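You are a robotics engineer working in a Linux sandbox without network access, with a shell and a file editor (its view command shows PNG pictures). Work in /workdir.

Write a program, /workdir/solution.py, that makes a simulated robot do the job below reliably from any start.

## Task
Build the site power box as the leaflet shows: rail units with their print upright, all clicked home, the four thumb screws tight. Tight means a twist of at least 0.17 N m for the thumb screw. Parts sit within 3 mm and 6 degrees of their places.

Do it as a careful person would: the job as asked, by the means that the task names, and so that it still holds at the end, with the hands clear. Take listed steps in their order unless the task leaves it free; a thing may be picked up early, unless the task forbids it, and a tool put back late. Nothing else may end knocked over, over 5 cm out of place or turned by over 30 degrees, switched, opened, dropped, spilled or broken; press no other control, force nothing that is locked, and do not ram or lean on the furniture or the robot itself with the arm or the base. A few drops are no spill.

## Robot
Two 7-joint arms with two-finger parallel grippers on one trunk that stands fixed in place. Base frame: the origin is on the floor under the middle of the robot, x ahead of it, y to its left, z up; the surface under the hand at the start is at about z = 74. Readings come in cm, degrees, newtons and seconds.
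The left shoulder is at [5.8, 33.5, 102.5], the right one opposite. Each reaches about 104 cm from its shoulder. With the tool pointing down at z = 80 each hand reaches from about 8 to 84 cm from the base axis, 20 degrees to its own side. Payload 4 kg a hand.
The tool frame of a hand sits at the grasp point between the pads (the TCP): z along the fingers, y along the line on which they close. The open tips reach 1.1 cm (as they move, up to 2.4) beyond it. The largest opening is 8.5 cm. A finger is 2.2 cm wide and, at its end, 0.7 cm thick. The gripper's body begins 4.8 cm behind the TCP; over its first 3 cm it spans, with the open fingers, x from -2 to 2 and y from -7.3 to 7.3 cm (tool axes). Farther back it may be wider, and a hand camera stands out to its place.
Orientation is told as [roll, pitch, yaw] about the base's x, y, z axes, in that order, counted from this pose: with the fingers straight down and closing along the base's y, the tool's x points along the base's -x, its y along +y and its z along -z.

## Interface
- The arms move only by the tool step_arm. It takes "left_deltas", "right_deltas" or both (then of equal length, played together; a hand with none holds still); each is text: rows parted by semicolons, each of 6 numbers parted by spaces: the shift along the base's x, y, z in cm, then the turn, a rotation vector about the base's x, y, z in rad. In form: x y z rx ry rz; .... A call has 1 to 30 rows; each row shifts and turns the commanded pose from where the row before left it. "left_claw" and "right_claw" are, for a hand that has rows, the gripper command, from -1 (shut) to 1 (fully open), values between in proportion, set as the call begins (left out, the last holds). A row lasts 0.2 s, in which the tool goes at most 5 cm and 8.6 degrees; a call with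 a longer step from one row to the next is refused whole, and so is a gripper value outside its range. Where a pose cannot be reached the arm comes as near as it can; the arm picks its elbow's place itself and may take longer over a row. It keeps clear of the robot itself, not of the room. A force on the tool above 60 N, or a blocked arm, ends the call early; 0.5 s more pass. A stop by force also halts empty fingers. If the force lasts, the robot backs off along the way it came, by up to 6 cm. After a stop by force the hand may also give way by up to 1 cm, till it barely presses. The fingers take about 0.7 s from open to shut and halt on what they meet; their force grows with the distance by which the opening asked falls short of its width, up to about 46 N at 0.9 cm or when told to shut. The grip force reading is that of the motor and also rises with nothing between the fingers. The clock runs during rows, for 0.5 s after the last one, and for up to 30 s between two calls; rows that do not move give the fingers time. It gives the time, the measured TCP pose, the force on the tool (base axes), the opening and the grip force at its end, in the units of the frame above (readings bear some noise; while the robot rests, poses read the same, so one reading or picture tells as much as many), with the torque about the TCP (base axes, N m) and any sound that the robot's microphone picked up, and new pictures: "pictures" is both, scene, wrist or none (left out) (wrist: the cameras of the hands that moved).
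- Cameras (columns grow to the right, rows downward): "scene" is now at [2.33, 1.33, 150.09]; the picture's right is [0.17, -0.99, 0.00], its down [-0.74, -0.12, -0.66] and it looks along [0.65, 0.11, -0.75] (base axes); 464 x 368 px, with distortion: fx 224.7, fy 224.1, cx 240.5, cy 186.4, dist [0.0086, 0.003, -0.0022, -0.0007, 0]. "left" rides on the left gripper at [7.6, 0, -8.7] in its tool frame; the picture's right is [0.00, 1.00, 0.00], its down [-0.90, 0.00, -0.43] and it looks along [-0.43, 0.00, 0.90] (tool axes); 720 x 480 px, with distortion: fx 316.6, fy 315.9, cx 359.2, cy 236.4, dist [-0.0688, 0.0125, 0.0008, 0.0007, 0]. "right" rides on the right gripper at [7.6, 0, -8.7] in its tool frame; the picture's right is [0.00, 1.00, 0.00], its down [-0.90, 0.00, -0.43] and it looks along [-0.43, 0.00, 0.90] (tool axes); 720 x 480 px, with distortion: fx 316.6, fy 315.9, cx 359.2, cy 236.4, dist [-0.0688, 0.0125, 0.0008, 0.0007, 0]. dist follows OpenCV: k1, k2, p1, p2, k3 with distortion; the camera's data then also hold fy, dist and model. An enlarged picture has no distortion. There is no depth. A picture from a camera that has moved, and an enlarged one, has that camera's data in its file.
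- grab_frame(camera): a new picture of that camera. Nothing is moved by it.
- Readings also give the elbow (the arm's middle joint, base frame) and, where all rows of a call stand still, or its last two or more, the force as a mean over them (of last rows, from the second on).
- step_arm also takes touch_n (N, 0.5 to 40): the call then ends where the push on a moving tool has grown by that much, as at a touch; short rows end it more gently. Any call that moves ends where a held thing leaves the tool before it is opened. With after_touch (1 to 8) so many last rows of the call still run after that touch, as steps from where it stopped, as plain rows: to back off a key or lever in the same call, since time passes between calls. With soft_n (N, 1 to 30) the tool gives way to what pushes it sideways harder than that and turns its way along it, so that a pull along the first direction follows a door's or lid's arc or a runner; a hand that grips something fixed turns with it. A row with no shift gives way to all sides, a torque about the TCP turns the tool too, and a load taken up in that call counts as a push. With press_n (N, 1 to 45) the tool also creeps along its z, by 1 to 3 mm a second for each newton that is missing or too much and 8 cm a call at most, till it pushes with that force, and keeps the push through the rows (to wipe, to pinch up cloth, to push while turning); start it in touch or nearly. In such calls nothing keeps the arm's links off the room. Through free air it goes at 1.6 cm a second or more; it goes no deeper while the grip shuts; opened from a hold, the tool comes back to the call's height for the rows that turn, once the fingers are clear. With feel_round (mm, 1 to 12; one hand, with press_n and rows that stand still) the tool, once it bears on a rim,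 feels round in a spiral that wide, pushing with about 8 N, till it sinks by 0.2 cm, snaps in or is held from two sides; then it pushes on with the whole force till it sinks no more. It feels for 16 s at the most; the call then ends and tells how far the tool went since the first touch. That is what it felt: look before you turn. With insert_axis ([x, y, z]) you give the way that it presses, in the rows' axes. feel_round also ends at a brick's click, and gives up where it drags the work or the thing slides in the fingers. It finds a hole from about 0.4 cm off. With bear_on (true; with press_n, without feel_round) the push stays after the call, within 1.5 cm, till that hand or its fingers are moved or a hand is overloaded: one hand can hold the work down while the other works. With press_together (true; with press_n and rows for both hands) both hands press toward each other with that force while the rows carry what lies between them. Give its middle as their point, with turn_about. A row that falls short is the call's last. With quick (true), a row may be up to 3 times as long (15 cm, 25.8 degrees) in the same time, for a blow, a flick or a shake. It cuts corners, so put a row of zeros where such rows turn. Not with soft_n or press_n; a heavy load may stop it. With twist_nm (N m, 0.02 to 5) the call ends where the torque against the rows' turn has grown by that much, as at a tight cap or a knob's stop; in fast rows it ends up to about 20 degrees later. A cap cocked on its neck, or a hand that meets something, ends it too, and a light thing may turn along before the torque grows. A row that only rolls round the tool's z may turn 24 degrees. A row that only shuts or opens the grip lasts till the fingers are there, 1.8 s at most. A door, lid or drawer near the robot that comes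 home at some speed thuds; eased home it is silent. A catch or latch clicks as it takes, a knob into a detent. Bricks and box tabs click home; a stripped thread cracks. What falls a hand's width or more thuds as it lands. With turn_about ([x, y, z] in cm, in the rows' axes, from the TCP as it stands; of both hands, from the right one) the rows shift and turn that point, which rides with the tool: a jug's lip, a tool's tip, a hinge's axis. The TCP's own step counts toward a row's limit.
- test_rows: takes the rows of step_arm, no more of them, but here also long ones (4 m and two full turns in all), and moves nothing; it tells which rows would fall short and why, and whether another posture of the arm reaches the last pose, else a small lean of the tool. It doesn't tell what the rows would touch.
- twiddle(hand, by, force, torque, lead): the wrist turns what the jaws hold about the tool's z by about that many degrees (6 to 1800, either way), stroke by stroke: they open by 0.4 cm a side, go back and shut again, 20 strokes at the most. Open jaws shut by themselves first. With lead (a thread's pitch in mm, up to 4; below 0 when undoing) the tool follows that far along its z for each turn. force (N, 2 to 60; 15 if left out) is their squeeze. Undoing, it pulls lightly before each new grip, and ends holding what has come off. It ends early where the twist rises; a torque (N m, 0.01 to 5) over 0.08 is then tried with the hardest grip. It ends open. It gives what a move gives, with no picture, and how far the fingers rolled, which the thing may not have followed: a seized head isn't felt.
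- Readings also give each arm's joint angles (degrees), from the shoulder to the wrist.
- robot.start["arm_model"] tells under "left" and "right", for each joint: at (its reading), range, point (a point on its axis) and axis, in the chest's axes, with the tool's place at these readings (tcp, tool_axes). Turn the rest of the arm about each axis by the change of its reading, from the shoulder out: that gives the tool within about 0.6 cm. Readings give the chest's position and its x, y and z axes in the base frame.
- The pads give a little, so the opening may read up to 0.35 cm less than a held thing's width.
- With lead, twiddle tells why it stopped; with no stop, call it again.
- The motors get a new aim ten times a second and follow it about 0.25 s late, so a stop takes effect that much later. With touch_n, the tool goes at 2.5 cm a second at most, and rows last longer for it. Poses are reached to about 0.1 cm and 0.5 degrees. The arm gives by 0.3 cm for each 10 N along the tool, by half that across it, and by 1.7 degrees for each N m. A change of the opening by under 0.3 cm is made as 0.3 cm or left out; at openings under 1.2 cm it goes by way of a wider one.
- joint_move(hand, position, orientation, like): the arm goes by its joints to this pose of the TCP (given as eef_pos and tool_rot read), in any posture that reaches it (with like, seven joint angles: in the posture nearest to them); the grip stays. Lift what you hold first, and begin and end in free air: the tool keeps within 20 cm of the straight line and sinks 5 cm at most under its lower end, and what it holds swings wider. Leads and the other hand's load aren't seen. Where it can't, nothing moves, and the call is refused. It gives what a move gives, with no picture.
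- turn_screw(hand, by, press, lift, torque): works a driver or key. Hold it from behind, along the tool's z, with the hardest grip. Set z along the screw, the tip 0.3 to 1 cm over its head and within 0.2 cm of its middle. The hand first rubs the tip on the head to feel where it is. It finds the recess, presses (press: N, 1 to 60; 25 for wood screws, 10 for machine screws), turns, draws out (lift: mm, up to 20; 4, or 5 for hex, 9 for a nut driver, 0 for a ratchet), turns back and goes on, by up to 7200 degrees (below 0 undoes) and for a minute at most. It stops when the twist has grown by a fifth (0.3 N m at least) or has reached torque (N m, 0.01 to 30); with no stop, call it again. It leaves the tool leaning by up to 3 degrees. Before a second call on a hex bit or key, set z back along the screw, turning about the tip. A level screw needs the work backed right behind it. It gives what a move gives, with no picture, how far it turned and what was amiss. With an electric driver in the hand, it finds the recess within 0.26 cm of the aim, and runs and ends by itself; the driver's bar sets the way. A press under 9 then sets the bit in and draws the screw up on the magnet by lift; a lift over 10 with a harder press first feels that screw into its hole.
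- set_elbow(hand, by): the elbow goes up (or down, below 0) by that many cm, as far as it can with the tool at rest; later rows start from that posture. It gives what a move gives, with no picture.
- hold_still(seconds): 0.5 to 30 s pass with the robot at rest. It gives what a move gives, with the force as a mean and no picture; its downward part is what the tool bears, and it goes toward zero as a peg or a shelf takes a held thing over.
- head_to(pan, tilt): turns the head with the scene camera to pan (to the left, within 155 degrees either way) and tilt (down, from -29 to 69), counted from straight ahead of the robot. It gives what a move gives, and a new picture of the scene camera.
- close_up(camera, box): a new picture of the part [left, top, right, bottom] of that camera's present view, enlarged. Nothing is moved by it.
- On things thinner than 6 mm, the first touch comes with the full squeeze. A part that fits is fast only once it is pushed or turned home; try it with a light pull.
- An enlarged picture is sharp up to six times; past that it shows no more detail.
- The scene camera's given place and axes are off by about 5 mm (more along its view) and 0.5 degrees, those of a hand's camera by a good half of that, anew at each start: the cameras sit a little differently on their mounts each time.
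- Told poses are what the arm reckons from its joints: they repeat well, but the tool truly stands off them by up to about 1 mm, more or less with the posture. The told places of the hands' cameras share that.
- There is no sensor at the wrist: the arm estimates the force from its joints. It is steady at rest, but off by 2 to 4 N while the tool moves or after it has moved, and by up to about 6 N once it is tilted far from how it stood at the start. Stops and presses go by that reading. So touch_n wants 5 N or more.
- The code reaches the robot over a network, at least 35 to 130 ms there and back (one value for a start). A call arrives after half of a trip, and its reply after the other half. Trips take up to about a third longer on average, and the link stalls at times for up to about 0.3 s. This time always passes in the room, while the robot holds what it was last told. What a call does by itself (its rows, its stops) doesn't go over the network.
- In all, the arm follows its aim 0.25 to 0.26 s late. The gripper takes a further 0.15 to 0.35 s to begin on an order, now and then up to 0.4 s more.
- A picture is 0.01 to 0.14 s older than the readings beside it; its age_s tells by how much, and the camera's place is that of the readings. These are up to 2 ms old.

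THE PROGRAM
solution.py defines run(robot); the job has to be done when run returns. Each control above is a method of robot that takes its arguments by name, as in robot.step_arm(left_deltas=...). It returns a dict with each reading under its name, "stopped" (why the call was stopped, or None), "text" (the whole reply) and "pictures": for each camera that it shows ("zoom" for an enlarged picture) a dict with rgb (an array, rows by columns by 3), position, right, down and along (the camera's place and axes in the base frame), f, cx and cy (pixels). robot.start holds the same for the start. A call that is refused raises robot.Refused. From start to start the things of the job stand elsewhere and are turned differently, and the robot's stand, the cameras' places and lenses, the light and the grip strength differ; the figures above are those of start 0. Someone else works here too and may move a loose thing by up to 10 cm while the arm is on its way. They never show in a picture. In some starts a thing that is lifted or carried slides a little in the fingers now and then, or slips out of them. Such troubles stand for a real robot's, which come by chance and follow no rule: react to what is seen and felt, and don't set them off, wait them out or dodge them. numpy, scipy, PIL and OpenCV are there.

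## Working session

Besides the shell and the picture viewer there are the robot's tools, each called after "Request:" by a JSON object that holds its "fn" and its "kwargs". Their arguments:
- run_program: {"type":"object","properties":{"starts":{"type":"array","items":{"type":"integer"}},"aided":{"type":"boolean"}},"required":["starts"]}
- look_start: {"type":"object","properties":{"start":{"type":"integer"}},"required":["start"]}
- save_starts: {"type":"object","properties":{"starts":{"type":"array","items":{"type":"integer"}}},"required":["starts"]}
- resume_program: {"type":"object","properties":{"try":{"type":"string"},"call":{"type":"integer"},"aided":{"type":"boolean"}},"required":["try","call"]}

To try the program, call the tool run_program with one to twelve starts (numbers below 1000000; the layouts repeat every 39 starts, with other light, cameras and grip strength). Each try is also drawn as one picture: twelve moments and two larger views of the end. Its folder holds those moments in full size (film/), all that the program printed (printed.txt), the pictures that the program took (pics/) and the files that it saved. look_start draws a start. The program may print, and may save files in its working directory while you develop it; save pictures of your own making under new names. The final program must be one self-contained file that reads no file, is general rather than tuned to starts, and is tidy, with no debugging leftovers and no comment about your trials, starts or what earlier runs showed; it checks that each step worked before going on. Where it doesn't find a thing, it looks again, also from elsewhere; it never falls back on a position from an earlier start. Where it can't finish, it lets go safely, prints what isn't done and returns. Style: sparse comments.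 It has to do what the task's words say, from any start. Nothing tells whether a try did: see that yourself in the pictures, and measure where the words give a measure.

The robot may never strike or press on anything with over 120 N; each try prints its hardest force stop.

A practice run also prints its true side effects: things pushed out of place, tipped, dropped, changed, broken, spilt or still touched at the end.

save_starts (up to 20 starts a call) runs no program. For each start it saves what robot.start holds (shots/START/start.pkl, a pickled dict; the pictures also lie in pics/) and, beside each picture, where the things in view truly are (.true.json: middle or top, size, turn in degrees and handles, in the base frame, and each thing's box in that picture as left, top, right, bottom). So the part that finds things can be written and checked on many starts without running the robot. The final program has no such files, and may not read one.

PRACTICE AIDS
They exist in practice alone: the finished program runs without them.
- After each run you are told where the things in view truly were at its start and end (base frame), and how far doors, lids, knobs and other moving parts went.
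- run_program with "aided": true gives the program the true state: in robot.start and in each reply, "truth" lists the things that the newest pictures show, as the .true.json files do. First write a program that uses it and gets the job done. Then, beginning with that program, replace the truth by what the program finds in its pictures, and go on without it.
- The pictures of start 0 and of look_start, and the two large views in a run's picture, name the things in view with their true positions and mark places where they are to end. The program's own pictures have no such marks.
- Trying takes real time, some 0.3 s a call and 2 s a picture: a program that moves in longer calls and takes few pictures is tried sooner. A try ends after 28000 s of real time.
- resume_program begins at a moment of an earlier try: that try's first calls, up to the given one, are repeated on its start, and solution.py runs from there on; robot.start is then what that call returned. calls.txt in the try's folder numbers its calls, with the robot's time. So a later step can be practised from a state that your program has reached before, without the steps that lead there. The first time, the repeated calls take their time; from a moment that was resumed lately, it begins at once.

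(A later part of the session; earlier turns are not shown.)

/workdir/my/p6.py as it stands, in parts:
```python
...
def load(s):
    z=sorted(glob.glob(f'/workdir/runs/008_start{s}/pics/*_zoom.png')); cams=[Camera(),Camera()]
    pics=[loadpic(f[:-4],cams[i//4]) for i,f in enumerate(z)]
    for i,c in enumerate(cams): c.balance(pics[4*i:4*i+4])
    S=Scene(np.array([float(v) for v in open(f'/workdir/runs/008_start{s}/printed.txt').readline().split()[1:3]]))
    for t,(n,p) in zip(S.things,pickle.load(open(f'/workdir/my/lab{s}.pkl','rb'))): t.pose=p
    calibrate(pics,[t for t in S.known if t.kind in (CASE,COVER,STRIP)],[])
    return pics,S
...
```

```bash
cd /workdir; cat src/50_plan.py src/35_room.py
```

```text
# ---------------------------------------------------------------- planning

class Move(NamedTuple):
    """Take a thing with an arm and a grasp, and put it at a place: in an anchor's frame, on the table, or (None) wherever it can go."""
    cost: float
    thing: Thing
    arm: Arm = None
    grasp: Grasp = None
    place: np.ndarray = None
    anchor: Thing = None

    @property
    def goal(self):
        return self.place if self.anchor is None else self.anchor.pose @ self.place

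    @property
    def tool(self):
        return self.thing.pose @ self.grasp.tool

    @contextmanager
    def shunned_on_failure(self):
        try:
            yield
        except Failed:
            self.thing.shunned.append((self.arm, self.grasp.family))
            raise


def upright(at):
    return at[2, 2] > 0.9


def standoff(tool):
    return raised(backed(tool, 3), 5)


class Planner:
    """Finds the next move that brings one thing nearer to its seat in the case; a bold one also tries awkward ways."""

    def __init__(self, scene, arms, thing, seat, *ignored, bold=False):
        self.scene, self.arms, self.thing, self.kind, self.seat = scene, arms, thing, thing.kind, seat
        self.bold, self.steepest = bold or thing.astray, 76 if bold else 61
        self.grasps, self.relief = grasps_of(thing.kind, self.bold), scene.relief(thing, *ignored)

    def costs(self, at, wanted=True, lift=6.0, ease=45, steepest=None, slant=0.2):
        """What it costs each arm to hold the thing at a pose with each grasp."""
        tools = at @ self.grasps.tools
        chosen = np.flatnonzero(wanted & (tilt(tools) < (steepest or self.steepest)) & (np.abs(tools[:, 2, 1]) < slant))
        chosen = chosen[has_room(tools[chosen], self.grasps.widths[chosen], self.grasps.openings[chosen], self.relief)]
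        costs, tools = np.full((len(self.arms), len(tools)), np.inf), tools[chosen]
        for k, arm in enumerate(self.arms):
            costs[k, chosen] = arm.kinematics.strain(raised(tools[:, None], [0, lift])).mean(1) + (tilt(tools) / ease) ** 2 + 8 * tools[:, 2, 1] ** 2
        return costs

    def leading(self, costs, count):
        """Marks the cheapest few grasps of each family."""
        costs, marked = costs.min(0), np.zeros(costs.shape[1], bool)
        for family in np.unique(self.grasps.families[np.isfinite(costs)]):
            members = np.flatnonzero((self.grasps.families == family) & np.isfinite(costs))
            marked[members[np.argsort(costs[members])[:count]]] = True
        return marked

    @cached_property
    def taking(self):
        tools = standoff(self.thing.pose @ self.grasps.tools)
        way = [np.minimum(distance(arm.aim, tools) / 8, 1) + np.minimum(angle(arm.aim, tools) / 60, 1) for arm in self.arms]
        lift = self.relief.lacking(self.thing.pose, bulk_points(self.kind), 3) + 1
        costs = self.costs(self.thing.pose, lift=lift, slant=0.72 if self.thing.astray else 0.2) + self.grasps.costs + np.array(way)
        for arm, family in self.thing.shunned:
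            costs[self.arms.index(arm), self.grasps.families == family] += 4
        return costs

    def seating(self, place, wanted=True, anchor=None):
        at = (anchor or self.scene.case).pose @ place
        lift = self.relief.lacking(at, bulk_points(self.kind), 2)
        sideways = np.degrees(np.arccos(-(at @ self.grasps.tools @ self.arms[0].mount)[:, 2, 2]))
        return self.costs(at, wanted, lift, *((45, None) if self.kind is SCREW else (18, 31 + 15 * self.bold))) + (np.maximum(sideways - 55, 0) / 12) ** 2

    def cheapest(self, costs, place, anchor=None):
        arm, grasp = np.unravel_index(costs.argmin(), costs.shape)
        return Move(costs[arm, grasp], self.thing, self.arms[arm], self.grasps[grasp], place, anchor)

    def direct(self):
        wanted = self.leading(self.taking, 4) if self.kind is SCREW else np.isfinite(self.taking).any(0)
        places = self.seat @ self.kind.same
        return min((self.cheapest(self.taking + self.seating(place, wanted), place, self.scene.case) for place in places), key=lambda m: m.cost)

    def onward(self, rest):
        """For each arm and grasp: the cost of the move after the thing has been put down in a rest."""
        if upright(rest) or self.kind is SCREW:
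            wanted = np.abs((rest @ self.grasps.tools)[:, 2, 1]) < 0.2
            return np.min([self.seating(place, wanted) for place in self.seat @ self.kind.same], 0) + self.grasps.costs
        tools = self.kind.rests[0] @ self.grasps.tools
        return np.tile(np.where(tilt(tools) < self.steepest, (tilt(tools) / 45) ** 2 + self.grasps.costs, np.inf), (len(self.arms), 1))

    def free_spots(self, rest, near, spots=None, away=None):
        """Poses on the table with room around them, and what each costs, the handiest first."""
        case = self.scene.case.former if self.scene.case.pose is None else self.scene.case.pose
        if spots is None:
            places = grid(*[middle + np.arange(7 - half, half - 7, 3.5) for middle, half in zip(self.scene.table, TABLE_HALF)], [0])
            spots = (pose(places)[:, None] @ yawed(heading(case) + np.arange(0, 360, 30)) @ rest).reshape(-1, 4, 4)
        points = apply(spots, bulk_points(self.kind))
        free, roomy = [self.relief.under(points, k).max(1) < TABLE_Z + Relief.MARGINS[k] + 0.05 for k in (2, 3)]
        extra = (distance(spots, near) + distance(spots, case)) / 30 + 1.5 * ~roomy
        if away is not None:
            free &= distance(spots, away) > 16
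        nearest = np.flatnonzero(free)[np.argsort(extra[free])][:1500]
        return spots[nearest], extra[nearest]

    def stow(self, arm):
        """Where an arm can set down what it holds: in a rest, or else just as it hangs from the upright hand."""
        hanging = self.kind.lowered(pose(rotation=DOWN) @ arm.hold)
        hanging = raised(hanging, max(0, TABLE_Z + 0.3 + fingertip(arm.grasp.width) - (hanging @ inv(arm.hold))[2, 3]))
        rests, moves = (self.kind.rests[self.kind is SCREW:, None] @ self.kind.alike).reshape(-1, 4, 4), []
        for rest, penalty in [(rest, 2 * (not upright(rest))) for rest in rests] + [(hanging, 15)]:
            spots, extra = self.free_spots(rest, arm.aim)
            tools = spots @ inv(arm.hold)
            costs = extra + penalty + arm.kinematics.strain(raised(tools, 3)) + (tilt(tools) / 45) ** 2 + angle(arm.aim, tools) / 60
            best = np.argsort(costs)[:100]
            best = best[(tilt(tools[best]) < 70) & has_room(tools[best], arm.grasp.width, arm.grasp.opening, self.relief, 0.1)]
            moves += [Move(costs[k], self.thing, arm, arm.grasp, spots[k]) for k in best[:1] if np.isfinite(costs[k])]
        if not moves:
            raise Failed(f"there is no room for the {self.kind.name}")
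        return min(moves, key=lambda m: m.cost)

    def via(self, rest, spots=None, away=None):
        """The best move to a free spot on the table from which the thing can go on."""
        onward = self.onward(rest)
        spots, extra = self.free_spots(rest, self.thing.pose, spots, away)
        legs, hopes = [], extra
        tips = backed(rest @ self.grasps.tools, -fingertip(self.grasps.widths))
        sound = (tilt(tips) < self.steepest) & (np.abs(tips[:, 2, 1]) < 0.2) & (tips[:, 2, 3] - 1.1 * np.abs(tips[:, 2, 0]) > TABLE_Z + Relief.MARGINS[0])
        for costs in (self.taking, onward):
            costs = np.where(sound, costs, np.inf)
            legs.append((costs, self.leading(costs, 8)))
            hope = np.full(len(spots), np.inf)
            for k, arm in enumerate(self.arms):
                best = np.flatnonzero(self.leading(costs[k:k + 1], 1))
                best = best[np.argsort(costs[k, best])[:8]]
                if len(best) and len(spots):
                    there = raised(spots[:, None] @ self.grasps.tools[best], 4)
                    hope = np.minimum(hope, (arm.kinematics.strain(there) + (tilt(there) / 45) ** 2 + costs[k, best]).min(1))
            hopes = hopes + hope
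        best = Move(np.inf, self.thing)
        for k in np.argsort(hopes)[:120]:
            if hopes[k] > best.cost - 0.3 or not np.isfinite(hopes[k]):
                break
            first, second = [costs + self.costs(spots[k], wanted) for costs, wanted in legs]
            best = min(best, self.cheapest(first + second.min() + extra[k], spots[k]), key=lambda m: m.cost)
        return best

    def move(self, earlier=None):
        """Straight to the seat if that can be done well, else by way of the table."""
        thing, kind = self.thing, self.kind
        direct = self.direct() if thing.pose[2, 2] > 0.2 or kind is SCREW else Move(np.inf, thing)
        if direct.cost < 12 + 4 * thing.handled and (thing.oriented or not thing.astray):
            return direct
        if earlier is not None and earlier.anchor is None and earlier.place is not None:
            again = self.via(kind.settled(earlier.place), earlier.place[None])
            if again.cost < earlier.cost + 2:
                return again
        moves = [direct._replace(cost=direct.cost + 10 * (not thing.oriented))] + ([] if kind is SCREW else [self.via(kind.rests[0])])
        if min(m.cost for m in moves) > 28 and thing.astray:
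            moves.append(self.cheapest(self.taking + 25, None))
        elif min(m.cost for m in moves) > 28 and not upright(thing.pose):
            moves.append(self.via(kind.lowered(thing.pose)))
        return min(moves, key=lambda m: m.cost)


def next_move(scene, arms, things, seat, earlier=None):
    """The best next move for one of several like things; failing that, one that clears a neighbour away."""
    for bold in (False, True):
        best = min((Planner(scene, arms, thing, seat, bold=bold).move(earlier) for thing in things), key=lambda m: m.cost)
        if np.isfinite(best.cost):
            return best
        for thing in things:
            loose = [t for t in scene.known if t is not thing and t.kind.holds and t.kind is not COVER]
            for neighbour in sorted(loose, key=lambda t: np.linalg.norm(t.centre - thing.centre))[:4]:
                if np.isfinite(Planner(scene, arms, thing, seat, neighbour, bold=bold).move().cost):
                    planner = Planner(scene, arms, neighbour, pose(dict(STEPS)[neighbour.kind]), bold=bold)
                    for rest in [neighbour.kind.rests[0]] * (neighbour.kind is not SCREW) + [neighbour.kind.lowered(neighbour.pose)]:
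                        move = planner.via(rest, away=thing.pose)
                        if np.isfinite(move.cost):
                            return move
    raise Failed(f"no way to take the {things[0].kind.name}")


def best_stroke(scene, arms, screw, seat):
    """An arm and its clockwise stroke about a standing screw, as tool poses in the case's frame; the hand leans if it must."""
    relief, choices = Relief(scene.table, scene.parts(screw)), []
    for arm, lean, height in itertools.product(arms, (0, 15, -15, 30, -30, 45, -45), (2.8, 3.1, 3.4)):
        turns = turn("z", np.arange(0, -540, -7.5)) @ turn("y", lean) @ DOWN
        local = backed(pose(apply(seat, (height + SCREW_TRAVEL) * Z), turns), fingertip(SCREW_HEAD) - 0.8)
        tools = scene.case.pose @ local
        strain = np.maximum(arm.kinematics.strain(tools), arm.kinematics.strain(raised(tools, 4)))
        for level, points in enumerate(hand_points(SCREW_HEAD + 0.8, SCREW_HEAD + 1)):
            strain[relief.lacking(tools, points, level) > 0] = np.inf
        for count in (7, 10, 13, 19, 25):
            costs = np.lib.stride_tricks.sliding_window_view(strain, count).max(1) + 70 / count + abs(lean) / 12 + 3 * height
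            choices.append((costs.min() + (arm is not arms[0]), arm, local[costs.argmin():][:count:1 if lean else 3]))
    cost, arm, stroke = min(choices, key=lambda choice: choice[0])
    if not np.isfinite(cost):
        raise Failed("a thumb screw is out of reach")
    return arm, stroke


# ---------------------------------------------------------------- room to move, ways to hold

class Relief:
    """The height of the table and of all that stands on it, grown by several margins."""
    CELL = 0.125
    MARGINS = (0.125, 0.5, 1.25, 2.0)

    def __init__(self, table, parts):
        self.origin = table - TABLE_HALF
        heights = np.full((2 * TABLE_HALF / self.CELL).astype(int), TABLE_Z, np.float32)
        for shape, at in parts:
            for index in np.flatnonzero(~shape.hollow):
                cells = (apply(at, shape.solids[index])[:, :2] - self.origin) / self.CELL
                low, high = np.clip([cells.min(0), cells.max(0) + 2], 0, heights.shape).astype(int)
                window = heights[low[0]:high[0], low[1]:high[1]]
                if window.size:
                    inside = cv2.fillConvexPoly(np.zeros(window.shape, np.uint8), cv2.convexHull(np.int32((cells - low)[:, ::-1] * 8)), 1, shift=3)
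                    xs, ys = [self.origin[k] + self.CELL * np.arange(low[k], high[k]) for k in (0, 1)]
                    tops = [-(a * xs[:, None] + b * ys + d) / c for a, b, c, d in shape.planes[shape.owner == index] @ inv(at) if c > 0.3]
                    np.maximum(window, np.min(tops, 0) * inside, out=window)
        widths = [2 * round(margin / self.CELL) + 1 for margin in self.MARGINS]
        kernels = [cv2.getStructuringElement(cv2.MORPH_ELLIPSE if w < 30 else cv2.MORPH_RECT, (w, w)) for w in widths]
        self.levels = [cv2.dilate(heights, kernel) + margin for kernel, margin in zip(kernels, self.MARGINS)]

    def under(self, points, level):
        cells = np.clip(((points[..., :2] - self.origin) / self.CELL + 0.5).astype(int), 0, np.subtract(self.levels[0].shape, 1))
        return self.levels[level][cells[..., 0], cells[..., 1]]

    def lacking(self, poses, points, level):
        """How much higher each pose has to be for its points to be clear."""
        points = apply(poses, points)
        return (self.under(points, level) - points[..., 2]).max(-1)


@lru_cache(64)
def hand_points(shut, opening):
    tips, links, body = hand_boxes(shut, opening)
    tips = box_points(tips, 0.4)
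    return tips[(tips[:, 2] > fingertip(shut) - 0.7) | (np.abs(tips[:, 0]) > 0.74)], box_points(links, 1.1), box_points(body, 2.5)


@lru_cache(64)
def bulk_points(kind):
    corners = kind.shape.corners
    return box_points([np.transpose([corners.min(0), corners.max(0)])], 2.0)


def has_room(tools, widths, openings, relief, give=0.0):
    """Whether the hand, opened for a grasp, is clear of the relief at each tool pose."""
    result = np.zeros(len(tools), bool)
    widths, openings = np.broadcast_to(widths, len(tools)), np.broadcast_to(openings, len(tools))
    for width, opening in set(zip(widths, openings)):
        rest = np.flatnonzero((widths == width) & (openings == opening))
        for level, points in enumerate(hand_points(width, opening)):
            rest = rest[relief.lacking(tools[rest], points, level) < give]
        result[rest] = True
    return result


class Grasp(NamedTuple):
    """A tool pose in a part's frame, with the gaps shut and open; grasps of one family differ only in their place."""
    tool: np.ndarray
    width: float
    opening: float
    cost: float
    family: int


class Grasps(list):
    """The ways to hold a kind; the spare holds are for awkward cases."""

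    def __init__(self, kind, spare):
        super().__init__()
        for width, half, (bottom, top), frame, (least, most), extra in [*kind.holds, *kind.spare * spare]:
            face = grid(spaced(-half, half, 0.15), [0], spaced(bottom, top, 0.15))
            tips, links, body = hand_boxes(width + 0.3, width + 0.3)
            edges = np.vstack([box_points(tips, 0.55) * (1.12, 1, 1), box_points(links, 1.0), box_points(body[1:3], 1.5)])
            reach = min(half + 0.8, 4)
            places = grid(spaced(-reach, reach, 0.15 if half < 3 else 0.8), [0], np.arange(top + 0.1, bottom - 1.2, -0.15))
            for lean, flip in itertools.product([a for a in range(-most, most + 1, 15) if abs(a) >= least], (0, 180)):
                tools = backed(pose(places, turn("y", lean) @ turn("z", flip) @ DOWN), fingertip(width))
                local = apply(inv(tools), face) - (0, 0, fingertip(width))
                touching = (np.abs(local[..., 0]) < 1.1) & (local[..., 2] < 0) & (local[..., 2] > -3.5)
                area = touching.mean(1) * 2 * half * (top - bottom)
                middle = touching @ face / np.maximum(touching.sum(1), 1)[:, None]
                off_centre = np.abs(np.sum(touching * local[..., 0], 1)) / np.maximum(touching.sum(1), 1)
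                deep = np.sum(touching * -local[..., 2], 1) / np.maximum(touching.sum(1), 1)
                full = min(2 * half, 2.2) * min(top - bottom, 2.0)
                cost = (0.8 * np.maximum(full / (area + 1e-3), 1) + (middle[:, 0] / max(half / 3, 1)) ** 2 + 2 * off_centre ** 2
                        + np.maximum(deep - 1.3, 0))
                tools, spots, cost = frame @ tools[cost < 5], places[cost < 5], cost[cost < 5] + extra
                points, family = apply(tools, edges), len(self)
                inside = np.all((points > kind.shape.corners.min(0) - 0.2) & (points < kind.shape.corners.max(0) + 0.2), -1)
                if inside.any():
                    inside[inside] = kind.shape.clearance(points[inside]) < 0.12
                free = np.flatnonzero(~inside.any(1))
                free = free[np.argsort(cost[free])]
                for k in free[np.union1d(*[np.unique(spots[free, axis], return_index=True)[1] for axis in (0, 2)])]:
                    self += [Grasp(tools[k], width, min(width + room, WIDEST), cost[k] + tight, family) for room, tight in ((1.1, 0), (0.55, 1.5))]
        self.tools, self.widths, self.openings, self.costs, self.families = map(np.array, zip(*self))


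grasps_of = lru_cache(None)(Grasps)


def tilt(tools):
    return np.degrees(np.arccos(np.clip(-tools[..., 2, 2], -1, 1)))
```

```bash
cd /workdir; ls runs/020_start41; cut -c1-330 runs/020_start41/log.txt | head -60
```

```text
calls.txt
film
film.png
log.txt
p203.pkl
p212.pkl
pics
printed.txt
r207.pkl
s201.pkl
solution.py
v203.jpg
v212.jpg
== supply lamp at call 201 cpu 1 real 324
#202 452s step_ Rdeltas=8 Rclaw=1.0 | [ 60.28 -45.39  88.82] t0 F[ 1. -3. -0.] g8.48  
  look v203 odd [] circui 0.80 d0.02o ; neutra 0.96 d0.08o ; earth  0.97 d0.02 ; supply 0.81 d0.09o 
TAKE supply lamp right cost 1.1 w4.5 tilt 0/0 [ 60.28 -45.5   74.  ] t0 h121  -> seat
#204 454s step_ Rdeltas=2 Rclaw=0.31 | [ 60.25 -45.42  84.03] t0 F[ 0. -0.  1.] g5.59  
#205 456s step_ Rdeltas=2 touch_n=12 | [ 60.14 -45.49  80.74] t0 F[ 1. -0.  2.] g5.59  
#206 458s step_ Rdeltas=1 Rclaw=-1.0 | [ 60.14 -45.48  80.77] t0 F[ 1. -1.  2.] g4.47  
#207 459s step_ Rdeltas=2 | [ 60.19 -45.45  82.31] t0 F[-0. -1. -1.] g4.47  
NOTE noroute [ -37.   56.  -48.   79. -137.  -64.  104.] [ 60.24 -45.44  82.3 ] t0 h-59 [59.98 -2.85 81.4 ] t0 h91 [29. 54. -0. 64. -0. 62. 62.]
#208 461s step_ Rdeltas=7 | [ 41.9  -49.99 100.96] t0 F[ 1. -1.  0.] g4.47  
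NOTE swing [ -70.1   27.3  -65.9   95.4 -154.3  -74.3  120.8] [38. 22.  0. 86.  0. 72. 53.] [[43.0, -51.0, 100.0], [56.0, -54.0, 103.0], [69.0, -50.0, 109.0], [78.0, -37.0, 115.0], [78.0, -19.0, 118.0], [70.0, -3.0, 116.0], [59.0, 5.0, 109.0], [48.0, 3.0, 103.0], [42.0, -5.0, 101.0]]
  joints [ -70.1   27.3  -65.9   95.4 -154.3  -74.3  120.8] like [37.9, 21.9, 0.0, 85.9, 0.0, 72.2, 53.3] [ 42.  -5. 101.] [  0.   0. -89.]
NOTE refused joint_move was refused: it found no way there; nothing moved
  joints [ -70.1   27.3  -65.9   95.4 -154.3  -74.3  120.8] like [-43.1, 25.9, -49.4, 93.0, -115.7, -37.7, 103.9] [ 69. -50. 109.] [-14.  46. 136.]
#209 464s joint position=[69.24, -49.72, 108.87] orientation=[-14.15, 45.51, 135.86] like=[-43.1, 25.9, -49.4, 93.0, -115.7, -37.7, 103.9] | [ 69.25 -49.71 108.88] t47 F[ 1. -2. -1.] g4.47  
  joints [ -41.9   27.2  -48.4   91.8 -114.7  -38.   103.4] like [-16.1, 24.6, -33.0, 90.6, -77.1, -1.0, 87.0] [ 78. -19. 118.] [ -10.   69. -172.]
NOTE refused part 0.5 joint_move was refused: it found no way there; nothing moved
  joints [ -41.9   27.2  -48.4   91.8 -114.7  -38.   103.4] like [10.9, 23.2, -16.5, 88.2, -38.6, 35.6, 70.2] [ 59.   5. 109.] [   7.   48. -108.]
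NOTE refused part 0.75 joint_move was refused: it found no way there; nothing moved
  joints [ -41.9   27.2  -48.4   91.8 -114.7  -38.   103.4] like [37.9, 21.9, 0.0, 85.9, 0.0, 72.2, 53.3] [ 42.  -5. 101.] [ -0.   0. -89.]
NOTE refused part 1 joint_move was refused: it found no way there; nothing moved
#210 471s step_ Rdeltas=30 | [60.13 -3.38 89.66] t0 F[ 0. -1. -1.] g4.47  
#211 472s step_ Rdeltas=2 | [59.94 -2.9  89.48] t1 F[-1. -2.  0.] g4.47  
  look v212 odd [] case 0.85 d0.03o ; screw  0.91 d0.11o 
  hold 0.98 [-0.17  0.03  0.03] [-0.1  0.6  0.2] 
#213 474s step_ Rdeltas=1 | [60.01 -2.62 89.5 ] t0 F[ 0. -3. -0.] g4.47  
#214 478s step_ Rdeltas=5 touch_n=10 | [60.02 -2.67 81.5 ] t0 F[ 0. -1.  1.] g4.47 STOP  5 : touch 
  proud 0.07
#215 480s step_ Rdeltas=5 touch_n=40 | [60.05 -2.73 81.36] t0 F[-3. -3.  2.] g4.47 STOP  4 : touch heard: snap
#216 481s step_ Rdeltas=1 Rclaw=0.31 | [60.07 -2.62 81.28] t0 F[-1. -2.  0.] g5.59  
#217 482s step_ Rdeltas=2 | [60.05 -2.66 83.81] t0 F[ 0. -1. -1.] g5.59  
```

```bash
cd /workdir; grep -n -B6 -A3 "refused" runs/019_start41/log.txt | cut -c1-330 | head -90; grep -n -B6 -A3 "refused" runs/019_start51/log.txt | cut -c1-330 | head -30
```

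```text
178-TAKE supply lamp right cost 6.9 w4.5 tilt 45/45 [ 72.25 -47.89  74.9 ] t90 h-54  -> [ 67.2 -34.9  74. ] t0 h121
179-#154 356s step_ Rdeltas=2 Rclaw=0.31 | [ 65.76 -48.96  79.97] t45 F[ 1. -0.  2.] g5.59  
180-#155 358s step_ Rdeltas=2 touch_n=12 | [ 65.75 -49.04  76.69] t45 F[ 1. -1.  2.] g5.59  
181-#156 360s step_ Rdeltas=1 Rclaw=-1.0 | [ 65.74 -49.05  76.7 ] t45 F[ 1. -1.  2.] g4.52  
182-#157 361s step_ Rdeltas=2 | [ 65.76 -49.03  78.21] t45 F[-0. -2. -2.] g4.52  
183-#158 363s step_ Rdeltas=8 | [ 50.02 -50.07 100.94] t45 F[ 4. -2. -1.] g4.52  
184:FAILED joint_move was refused: it found no way there; nothing moved
185-#159 365s step_ Rdeltas=2 | [ 49.97 -50.02 102.43] t45 F[ 1. -2. -1.] g4.52  
186-#160 366s step_ Rdeltas=1 | [ 49.97 -50.03 100.93] t45 F[ 1. -2.  2.] g4.52  
187-#161 367s step_ Rdeltas=2 | [ 49.95 -50.03 102.44] t45 F[ 1. -3. -1.] g4.52  
--
201-TAKE supply lamp right cost 8.9 w4.5 tilt 30/60 [ 56.6  -48.96  74.9 ] t90 h-53  -> [ 56.7 -48.9  74. ] t0 h-119
202-#174 403s step_ Rdeltas=2 Rclaw=0.31 | [ 50.5  -50.06  81.99] t30 F[ 1. -3.  2.] g5.59  
203-#175 405s step_ Rdeltas=3 touch_n=12 | [ 50.55 -50.07  77.19] t30 F[ 0. -0.  1.] g5.59  
204-#176 407s step_ Rdeltas=1 Rclaw=-1.0 | [ 50.56 -50.1   77.2 ] t30 F[-0. -0.  2.] g4.52  
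205-#177 408s step_ Rdeltas=2 | [ 50.52 -50.05  78.61] t30 F[ 0. -2. -1.] g4.52  
206-#178 410s step_ Rdeltas=6 | [ 41.97 -49.99 101.04] t30 F[ 3. -2. -1.] g4.52  
207:FAILED joint_move was refused: it found no way there; nothing moved
208-#179 411s step_ Rdeltas=2 | [ 42.01 -50.01 102.5 ] t30 F[ 1. -2. -1.] g4.52  
209-#180 413s step_ Rdeltas=7 | [ 54.08 -50.48  79.1 ] t30 F[ 2. -2.  0.] g4.52  
210-  look v181 odd [] neutra 0.90 d0.00o e[-0.2 -0.1  0. ]; earth  0.97 d0.04 e[-0.1 -0.   0. ]
--
236-TAKE supply lamp right cost 1.1 w4.5 tilt 0/0 [ 60.22 -45.45  74.  ] t0 h121  -> seat
237-#204 451s step_ Rdeltas=2 Rclaw=0.31 | [ 60.08 -45.34  84.01] t0 F[ 1. -2.  1.] g5.59  
238-#205 453s step_ Rdeltas=2 touch_n=12 | [ 60.19 -45.41  80.79] t0 F[ 1. -3.  1.] g5.59  
239-#206 454s step_ Rdeltas=1 Rclaw=-1.0 | [ 60.2  -45.4   80.82] t0 F[ 1. -3.  1.] g4.47  
240-#207 456s step_ Rdeltas=2 | [ 60.24 -45.35  82.3 ] t0 F[ 1. -3. -2.] g4.47  
241-#208 458s step_ Rdeltas=7 | [ 42.01 -50.01 100.97] t0 F[-1. -2. -1.] g4.47  
242:FAILED joint_move was refused: it found no way there; nothing moved
243-#209 459s step_ Rdeltas=2 | [ 42.03 -49.99 102.54] t0 F[ 1. -1. -1.] g4.47  
244-#210 462s step_ Rdeltas=9 | [ 67.2  -31.31  82.71] t0 F[ 1. -1.  0.] g4.47  
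245-  look v211 odd [] circui 0.90 d0.06o e[-0.2 -0.1  0. ]; circui 0.59 d0.00o e[-0.1  0.   0. ]; neutra 0.88 d0.03o e[-0.2 -0.1  0. ]
--
254-TAKE supply lamp right cost 1.1 w4.5 tilt 0/0 [ 67.24 -31.43  74.  ] t0 h121  -> seat
255-#218 470s step_ Rdeltas=2 Rclaw=0.31 | [ 67.21 -31.35  83.98] t0 F[ 0. -1.  1.] g5.59  
256-#219 472s step_ Rdeltas=2 touch_n=12 | [ 67.26 -31.38  80.84] t0 F[-2. -1.  1.] g5.59  
257-#220 474s step_ Rdeltas=1 Rclaw=-1.0 | [ 67.28 -31.37  80.84] t0 F[-2. -2.  1.] g4.47  
258-#221 474s step_ Rdeltas=2 | [ 67.27 -31.4   82.41] t0 F[-1. -2. -0.] g4.47  
259-#222 477s step_ Rdeltas=9 | [ 41.99 -35.08 101.09] t0 F[ 1. -2. -1.] g4.47  
260:FAILED joint_move was refused: it found no way there; nothing moved
261-#223 479s step_ Rdeltas=2 | [ 42.05 -35.05 102.58] t0 F[ 0. -1. -2.] g4.47  
262-#224 481s step_ Rdeltas=8 | [ 67.15 -31.35  82.72] t0 F[-2. -2.  0.] g4.47  
263-  look v225 odd [] circui 0.87 d0.02o e[-0.2 -0.   0. ]; circui 0.62 d0.00o e[-0.2 -0.   0. ]; neutra 0.89 d0.01o e[-0.2 -0.1  0. ]
--
274-TAKE supply lamp right cost 1.1 w4.5 tilt 0/0 [ 67.19 -31.39  74.  ] t0 h121  -> seat
275-#236 495s step_ Rdeltas=2 Rclaw=0.31 | [ 67.12 -31.24  84.02] t0 F[ 1. -1.  1.] g5.59  
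276-#237 497s step_ Rdeltas=2 touch_n=12 | [ 67.24 -31.33  80.87] t0 F[ 2. -2.  1.] g5.59  
277-#238 499s step_ Rdeltas=1 Rclaw=-1.0 | [ 67.24 -31.31  80.88] t0 F[ 2. -2.  1.] g4.47  
278-#239 500s step_ Rdeltas=2 | [ 67.21 -31.34  82.37] t0 F[ 2. -0. -2.] g4.47  
279-#240 502s step_ Rdeltas=9 | [ 42.01 -34.97 101.09] t0 F[ 2. -1. -0.] g4.47  
280:FAILED joint_move was refused: it found no way there; nothing moved
281-#241 504s step_ Rdeltas=2 | [ 42.05 -34.95 102.58] t0 F[ 0. -1. -0.] g4.47  
282-#242 506s step_ Rdeltas=8 | [ 67.2  -31.32  82.89] t0 F[-1. -1. -2.] g4.47  
283-  look v243 odd [] circui 0.89 d0.02o e[-0.2 -0.   0. ]; neutra 0.88 d0.01o e[-0.2 -0.1  0. ]
477-TAKE neutral block right cost 7.5 w4.5 tilt 30/60 [ 68.85 -40.04  74.9 ] t90 h-166  -> [ 70.2 -38.6  74. ] t0 h150
478-#394 808s step_ Rdeltas=2 Rclaw=0.31 | [ 70.28 -33.39  80.03] t30 F[-0.  1.  1.] g5.60  
479-#395 810s step_ Rdeltas=2 touch_n=12 | [ 70.31 -33.48  76.62] t30 F[-1.  1.  2.] g5.60  
480-#396 811s step_ Rdeltas=1 Rclaw=-1.0 | [ 70.3  -33.49  76.62] t30 F[-0.  1.  3.] g4.48  
481-#397 812s step_ Rdeltas=2 | [ 70.32 -33.44  78.18] t30 F[-2.  1. -1.] g4.48  
482-#398 815s step_ Rdeltas=10 | [ 41.94 -35.04 101.03] t30 F[-0.  0. -1.] g4.48  
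483:FAILED joint_move was refused: it found no way there; nothing moved
484-#399 816s step_ Rdeltas=2 | [ 41.96 -35.   102.56] t30 F[ 0.  0. -2.] g4.48  
485-#400 819s step_ Rdeltas=8 | [ 61.56 -31.94  78.8 ] t30 F[-1.  0.  0.] g4.48  
486-  look v401 odd [] earth  0.98 d0.01o e[ 0. -0.  0.]
```

```bash
cd /workdir; cat > /tmp/j.py <<'E'
import pickle,glob,numpy as np
np.set_printoptions(suppress=True,linewidth=200)
for r in sorted(glob.glob('runs/01[89]_*')):
    out=[]
    for f in sorted(glob.glob(r+'/s*.pkl'),key=lambda f:int(f.split('/s')[-1][:-4])):
        d=pickle.load(open(f,'rb'))
        if 'joints' not in d: continue
        for h,j in zip('LR',d['joints']):
            if j[5]<8: out.append('%d%s'%(d['call'],h))
    print(r,out)
E
python /tmp/j.py; grep -c "joints" runs/01[89]_*/log.txt; grep -h "joints" runs/019_*/log.txt | cut -c1-200 | head -50; head -3 runs/019_start41/calls.txt | cut -c1-300
```

```text
runs/018_start40 []
runs/018_start44 []
runs/018_start47 []
runs/018_start48 []
runs/018_start50 []
runs/018_start52 []
runs/018_start53 []
runs/018_start55 []
runs/019_start41 []
runs/019_start45 []
runs/019_start51 []
runs/019_start54 []
runs/018_start40/log.txt:0
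runs/018_start44/log.txt:0
runs/018_start47/log.txt:0
runs/018_start48/log.txt:0
runs/018_start50/log.txt:0
runs/018_start52/log.txt:0
runs/018_start53/log.txt:0
runs/018_start55/log.txt:0
runs/019_start41/log.txt:0
runs/019_start45/log.txt:0
runs/019_start51/log.txt:0
runs/019_start54/log.txt:0
1 1.3 s step_arm
2 2.1 s step_arm
3 7.8 s step_arm
```

```bash
cd /workdir; sed -n 150,184p runs/019_start41/log.txt | cut -c1-220
```

```text
  look v133 odd [] case 0.88 d0.01o e[-0.1 -0.1  0. ]; screw  0.74 d0.20o 
  hold 0.96 [-0.21 -0.01 -0.03] [-0.2 -0.3  0.3] e[-0.1 -0.1  0. ]
#134 313s step_ Rdeltas=1 | [59.95  2.82 90.16] t0 F[ 0. -1.  1.] g4.47  
#135 317s step_ Rdeltas=6 touch_n=10 | [59.95  2.83 81.53] t0 F[-1. -1.  2.] g4.47 STOP  6 : touch 
  proud 0.16
#136 320s step_ Rdeltas=5 touch_n=40 | [59.93  2.8  81.4 ] t0 F[-2. -2.  2.] g4.47 STOP  4 : touch heard: snap
#137 320s step_ Rdeltas=1 Rclaw=0.31 | [59.93  2.79 81.31] t0 F[-1. -1.  1.] g5.64  
#138 322s step_ Rdeltas=2 | [59.91  2.75 83.84] t0 F[-0. -0.  1.] g5.64  
== surge arrester at call 138 cpu 108 real 395
#139 327s step_ Rdeltas=12 Rclaw=1.0 | [ 67.66 -39.42  88.73] t0 F[-0. -2.  0.] g8.53  
  look v140 odd [] surge  0.96 d0.04o e[-0.  -0.1  0. ]; supply 0.93 d0.13o e[-0. -0.  0.]; circui 0.92 d0.00o e[-0.1 -0.   0. ]; circui 0.89 d0.02o e[-0.1  0.   0. ]; neutra 0.97 d0.04o e[-0.1 -0.1  0. ]
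TAKE surge arrester right cost 1.1 w4.5 tilt 0/0 [ 67.67 -39.39  74.  ] t0 h-103  -> seat
#141 329s step_ Rdeltas=2 Rclaw=0.31 | [ 67.65 -39.53  84.02] t0 F[ 1. -1.  2.] g5.64  
#142 331s step_ Rdeltas=2 touch_n=12 | [ 67.61 -39.43  80.79] t0 F[ 0. -1.  1.] g5.64  
#143 333s step_ Rdeltas=1 Rclaw=-1.0 | [ 67.62 -39.42  80.88] t0 F[ 1. -1.  1.] g4.47  
#144 334s step_ Rdeltas=2 | [ 67.66 -39.46  82.35] t0 F[ 2. -0. -0.] g4.47  
#145 336s step_ Rdeltas=11 | [59.86 -0.61 90.26] t0 F[-1.  0. -0.] g4.47  
  look v146 odd [] case 0.90 d0.04o e[-0.1 -0.   0. ]; screw  0.94 d0.04o 
  hold 0.99 [-0.02  0.01  0.09] [0.1 0.3 0.2] e[-0. -0.  0.]
#147 338s step_ Rdeltas=1 | [60.04 -0.54 90.31] t0 F[-1. -1.  1.] g4.47  
#148 343s step_ Rdeltas=6 touch_n=10 | [60.04 -0.59 81.61] t0 F[-1. -3.  2.] g4.47 STOP  6 : touch 
  proud 0.12
#149 345s step_ Rdeltas=5 touch_n=40 | [60.03 -0.64 81.46] t0 F[-2. -4.  3.] g4.47 STOP  4 : touch heard: snap
#150 346s step_ Rdeltas=1 Rclaw=0.31 | [60.02 -0.63 81.43] t0 F[-0. -2.  1.] g5.59  
#151 347s step_ Rdeltas=2 | [60.04 -0.62 83.89] t0 F[ 0. -1. -0.] g5.59  
== supply lamp at call 151 cpu 112 real 420
#152 354s step_ Rdeltas=16 Rclaw=1.0 | [ 63.83 -49.48  83.79] t45 F[ 0. -0.  1.] g8.48  
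  look v153 odd [] supply 0.95 d0.20o e[-0.2 -0.   0. ]
TAKE supply lamp right cost 6.9 w4.5 tilt 45/45 [ 72.25 -47.89  74.9 ] t90 h-54  -> [ 67.2 -34.9  74. ] t0 h121
#154 356s step_ Rdeltas=2 Rclaw=0.31 | [ 65.76 -48.96  79.97] t45 F[ 1. -0.  2.] g5.59  
#155 358s step_ Rdeltas=2 touch_n=12 | [ 65.75 -49.04  76.69] t45 F[ 1. -1.  2.] g5.59  
#156 360s step_ Rdeltas=1 Rclaw=-1.0 | [ 65.74 -49.05  76.7 ] t45 F[ 1. -1.  2.] g4.52  
#157 361s step_ Rdeltas=2 | [ 65.76 -49.03  78.21] t45 F[-0. -2. -2.] g4.52  
#158 363s step_ Rdeltas=8 | [ 50.02 -50.07 100.94] t45 F[ 4. -2. -1.] g4.52  
FAILED joint_move was refused: it found no way there; nothing moved
```

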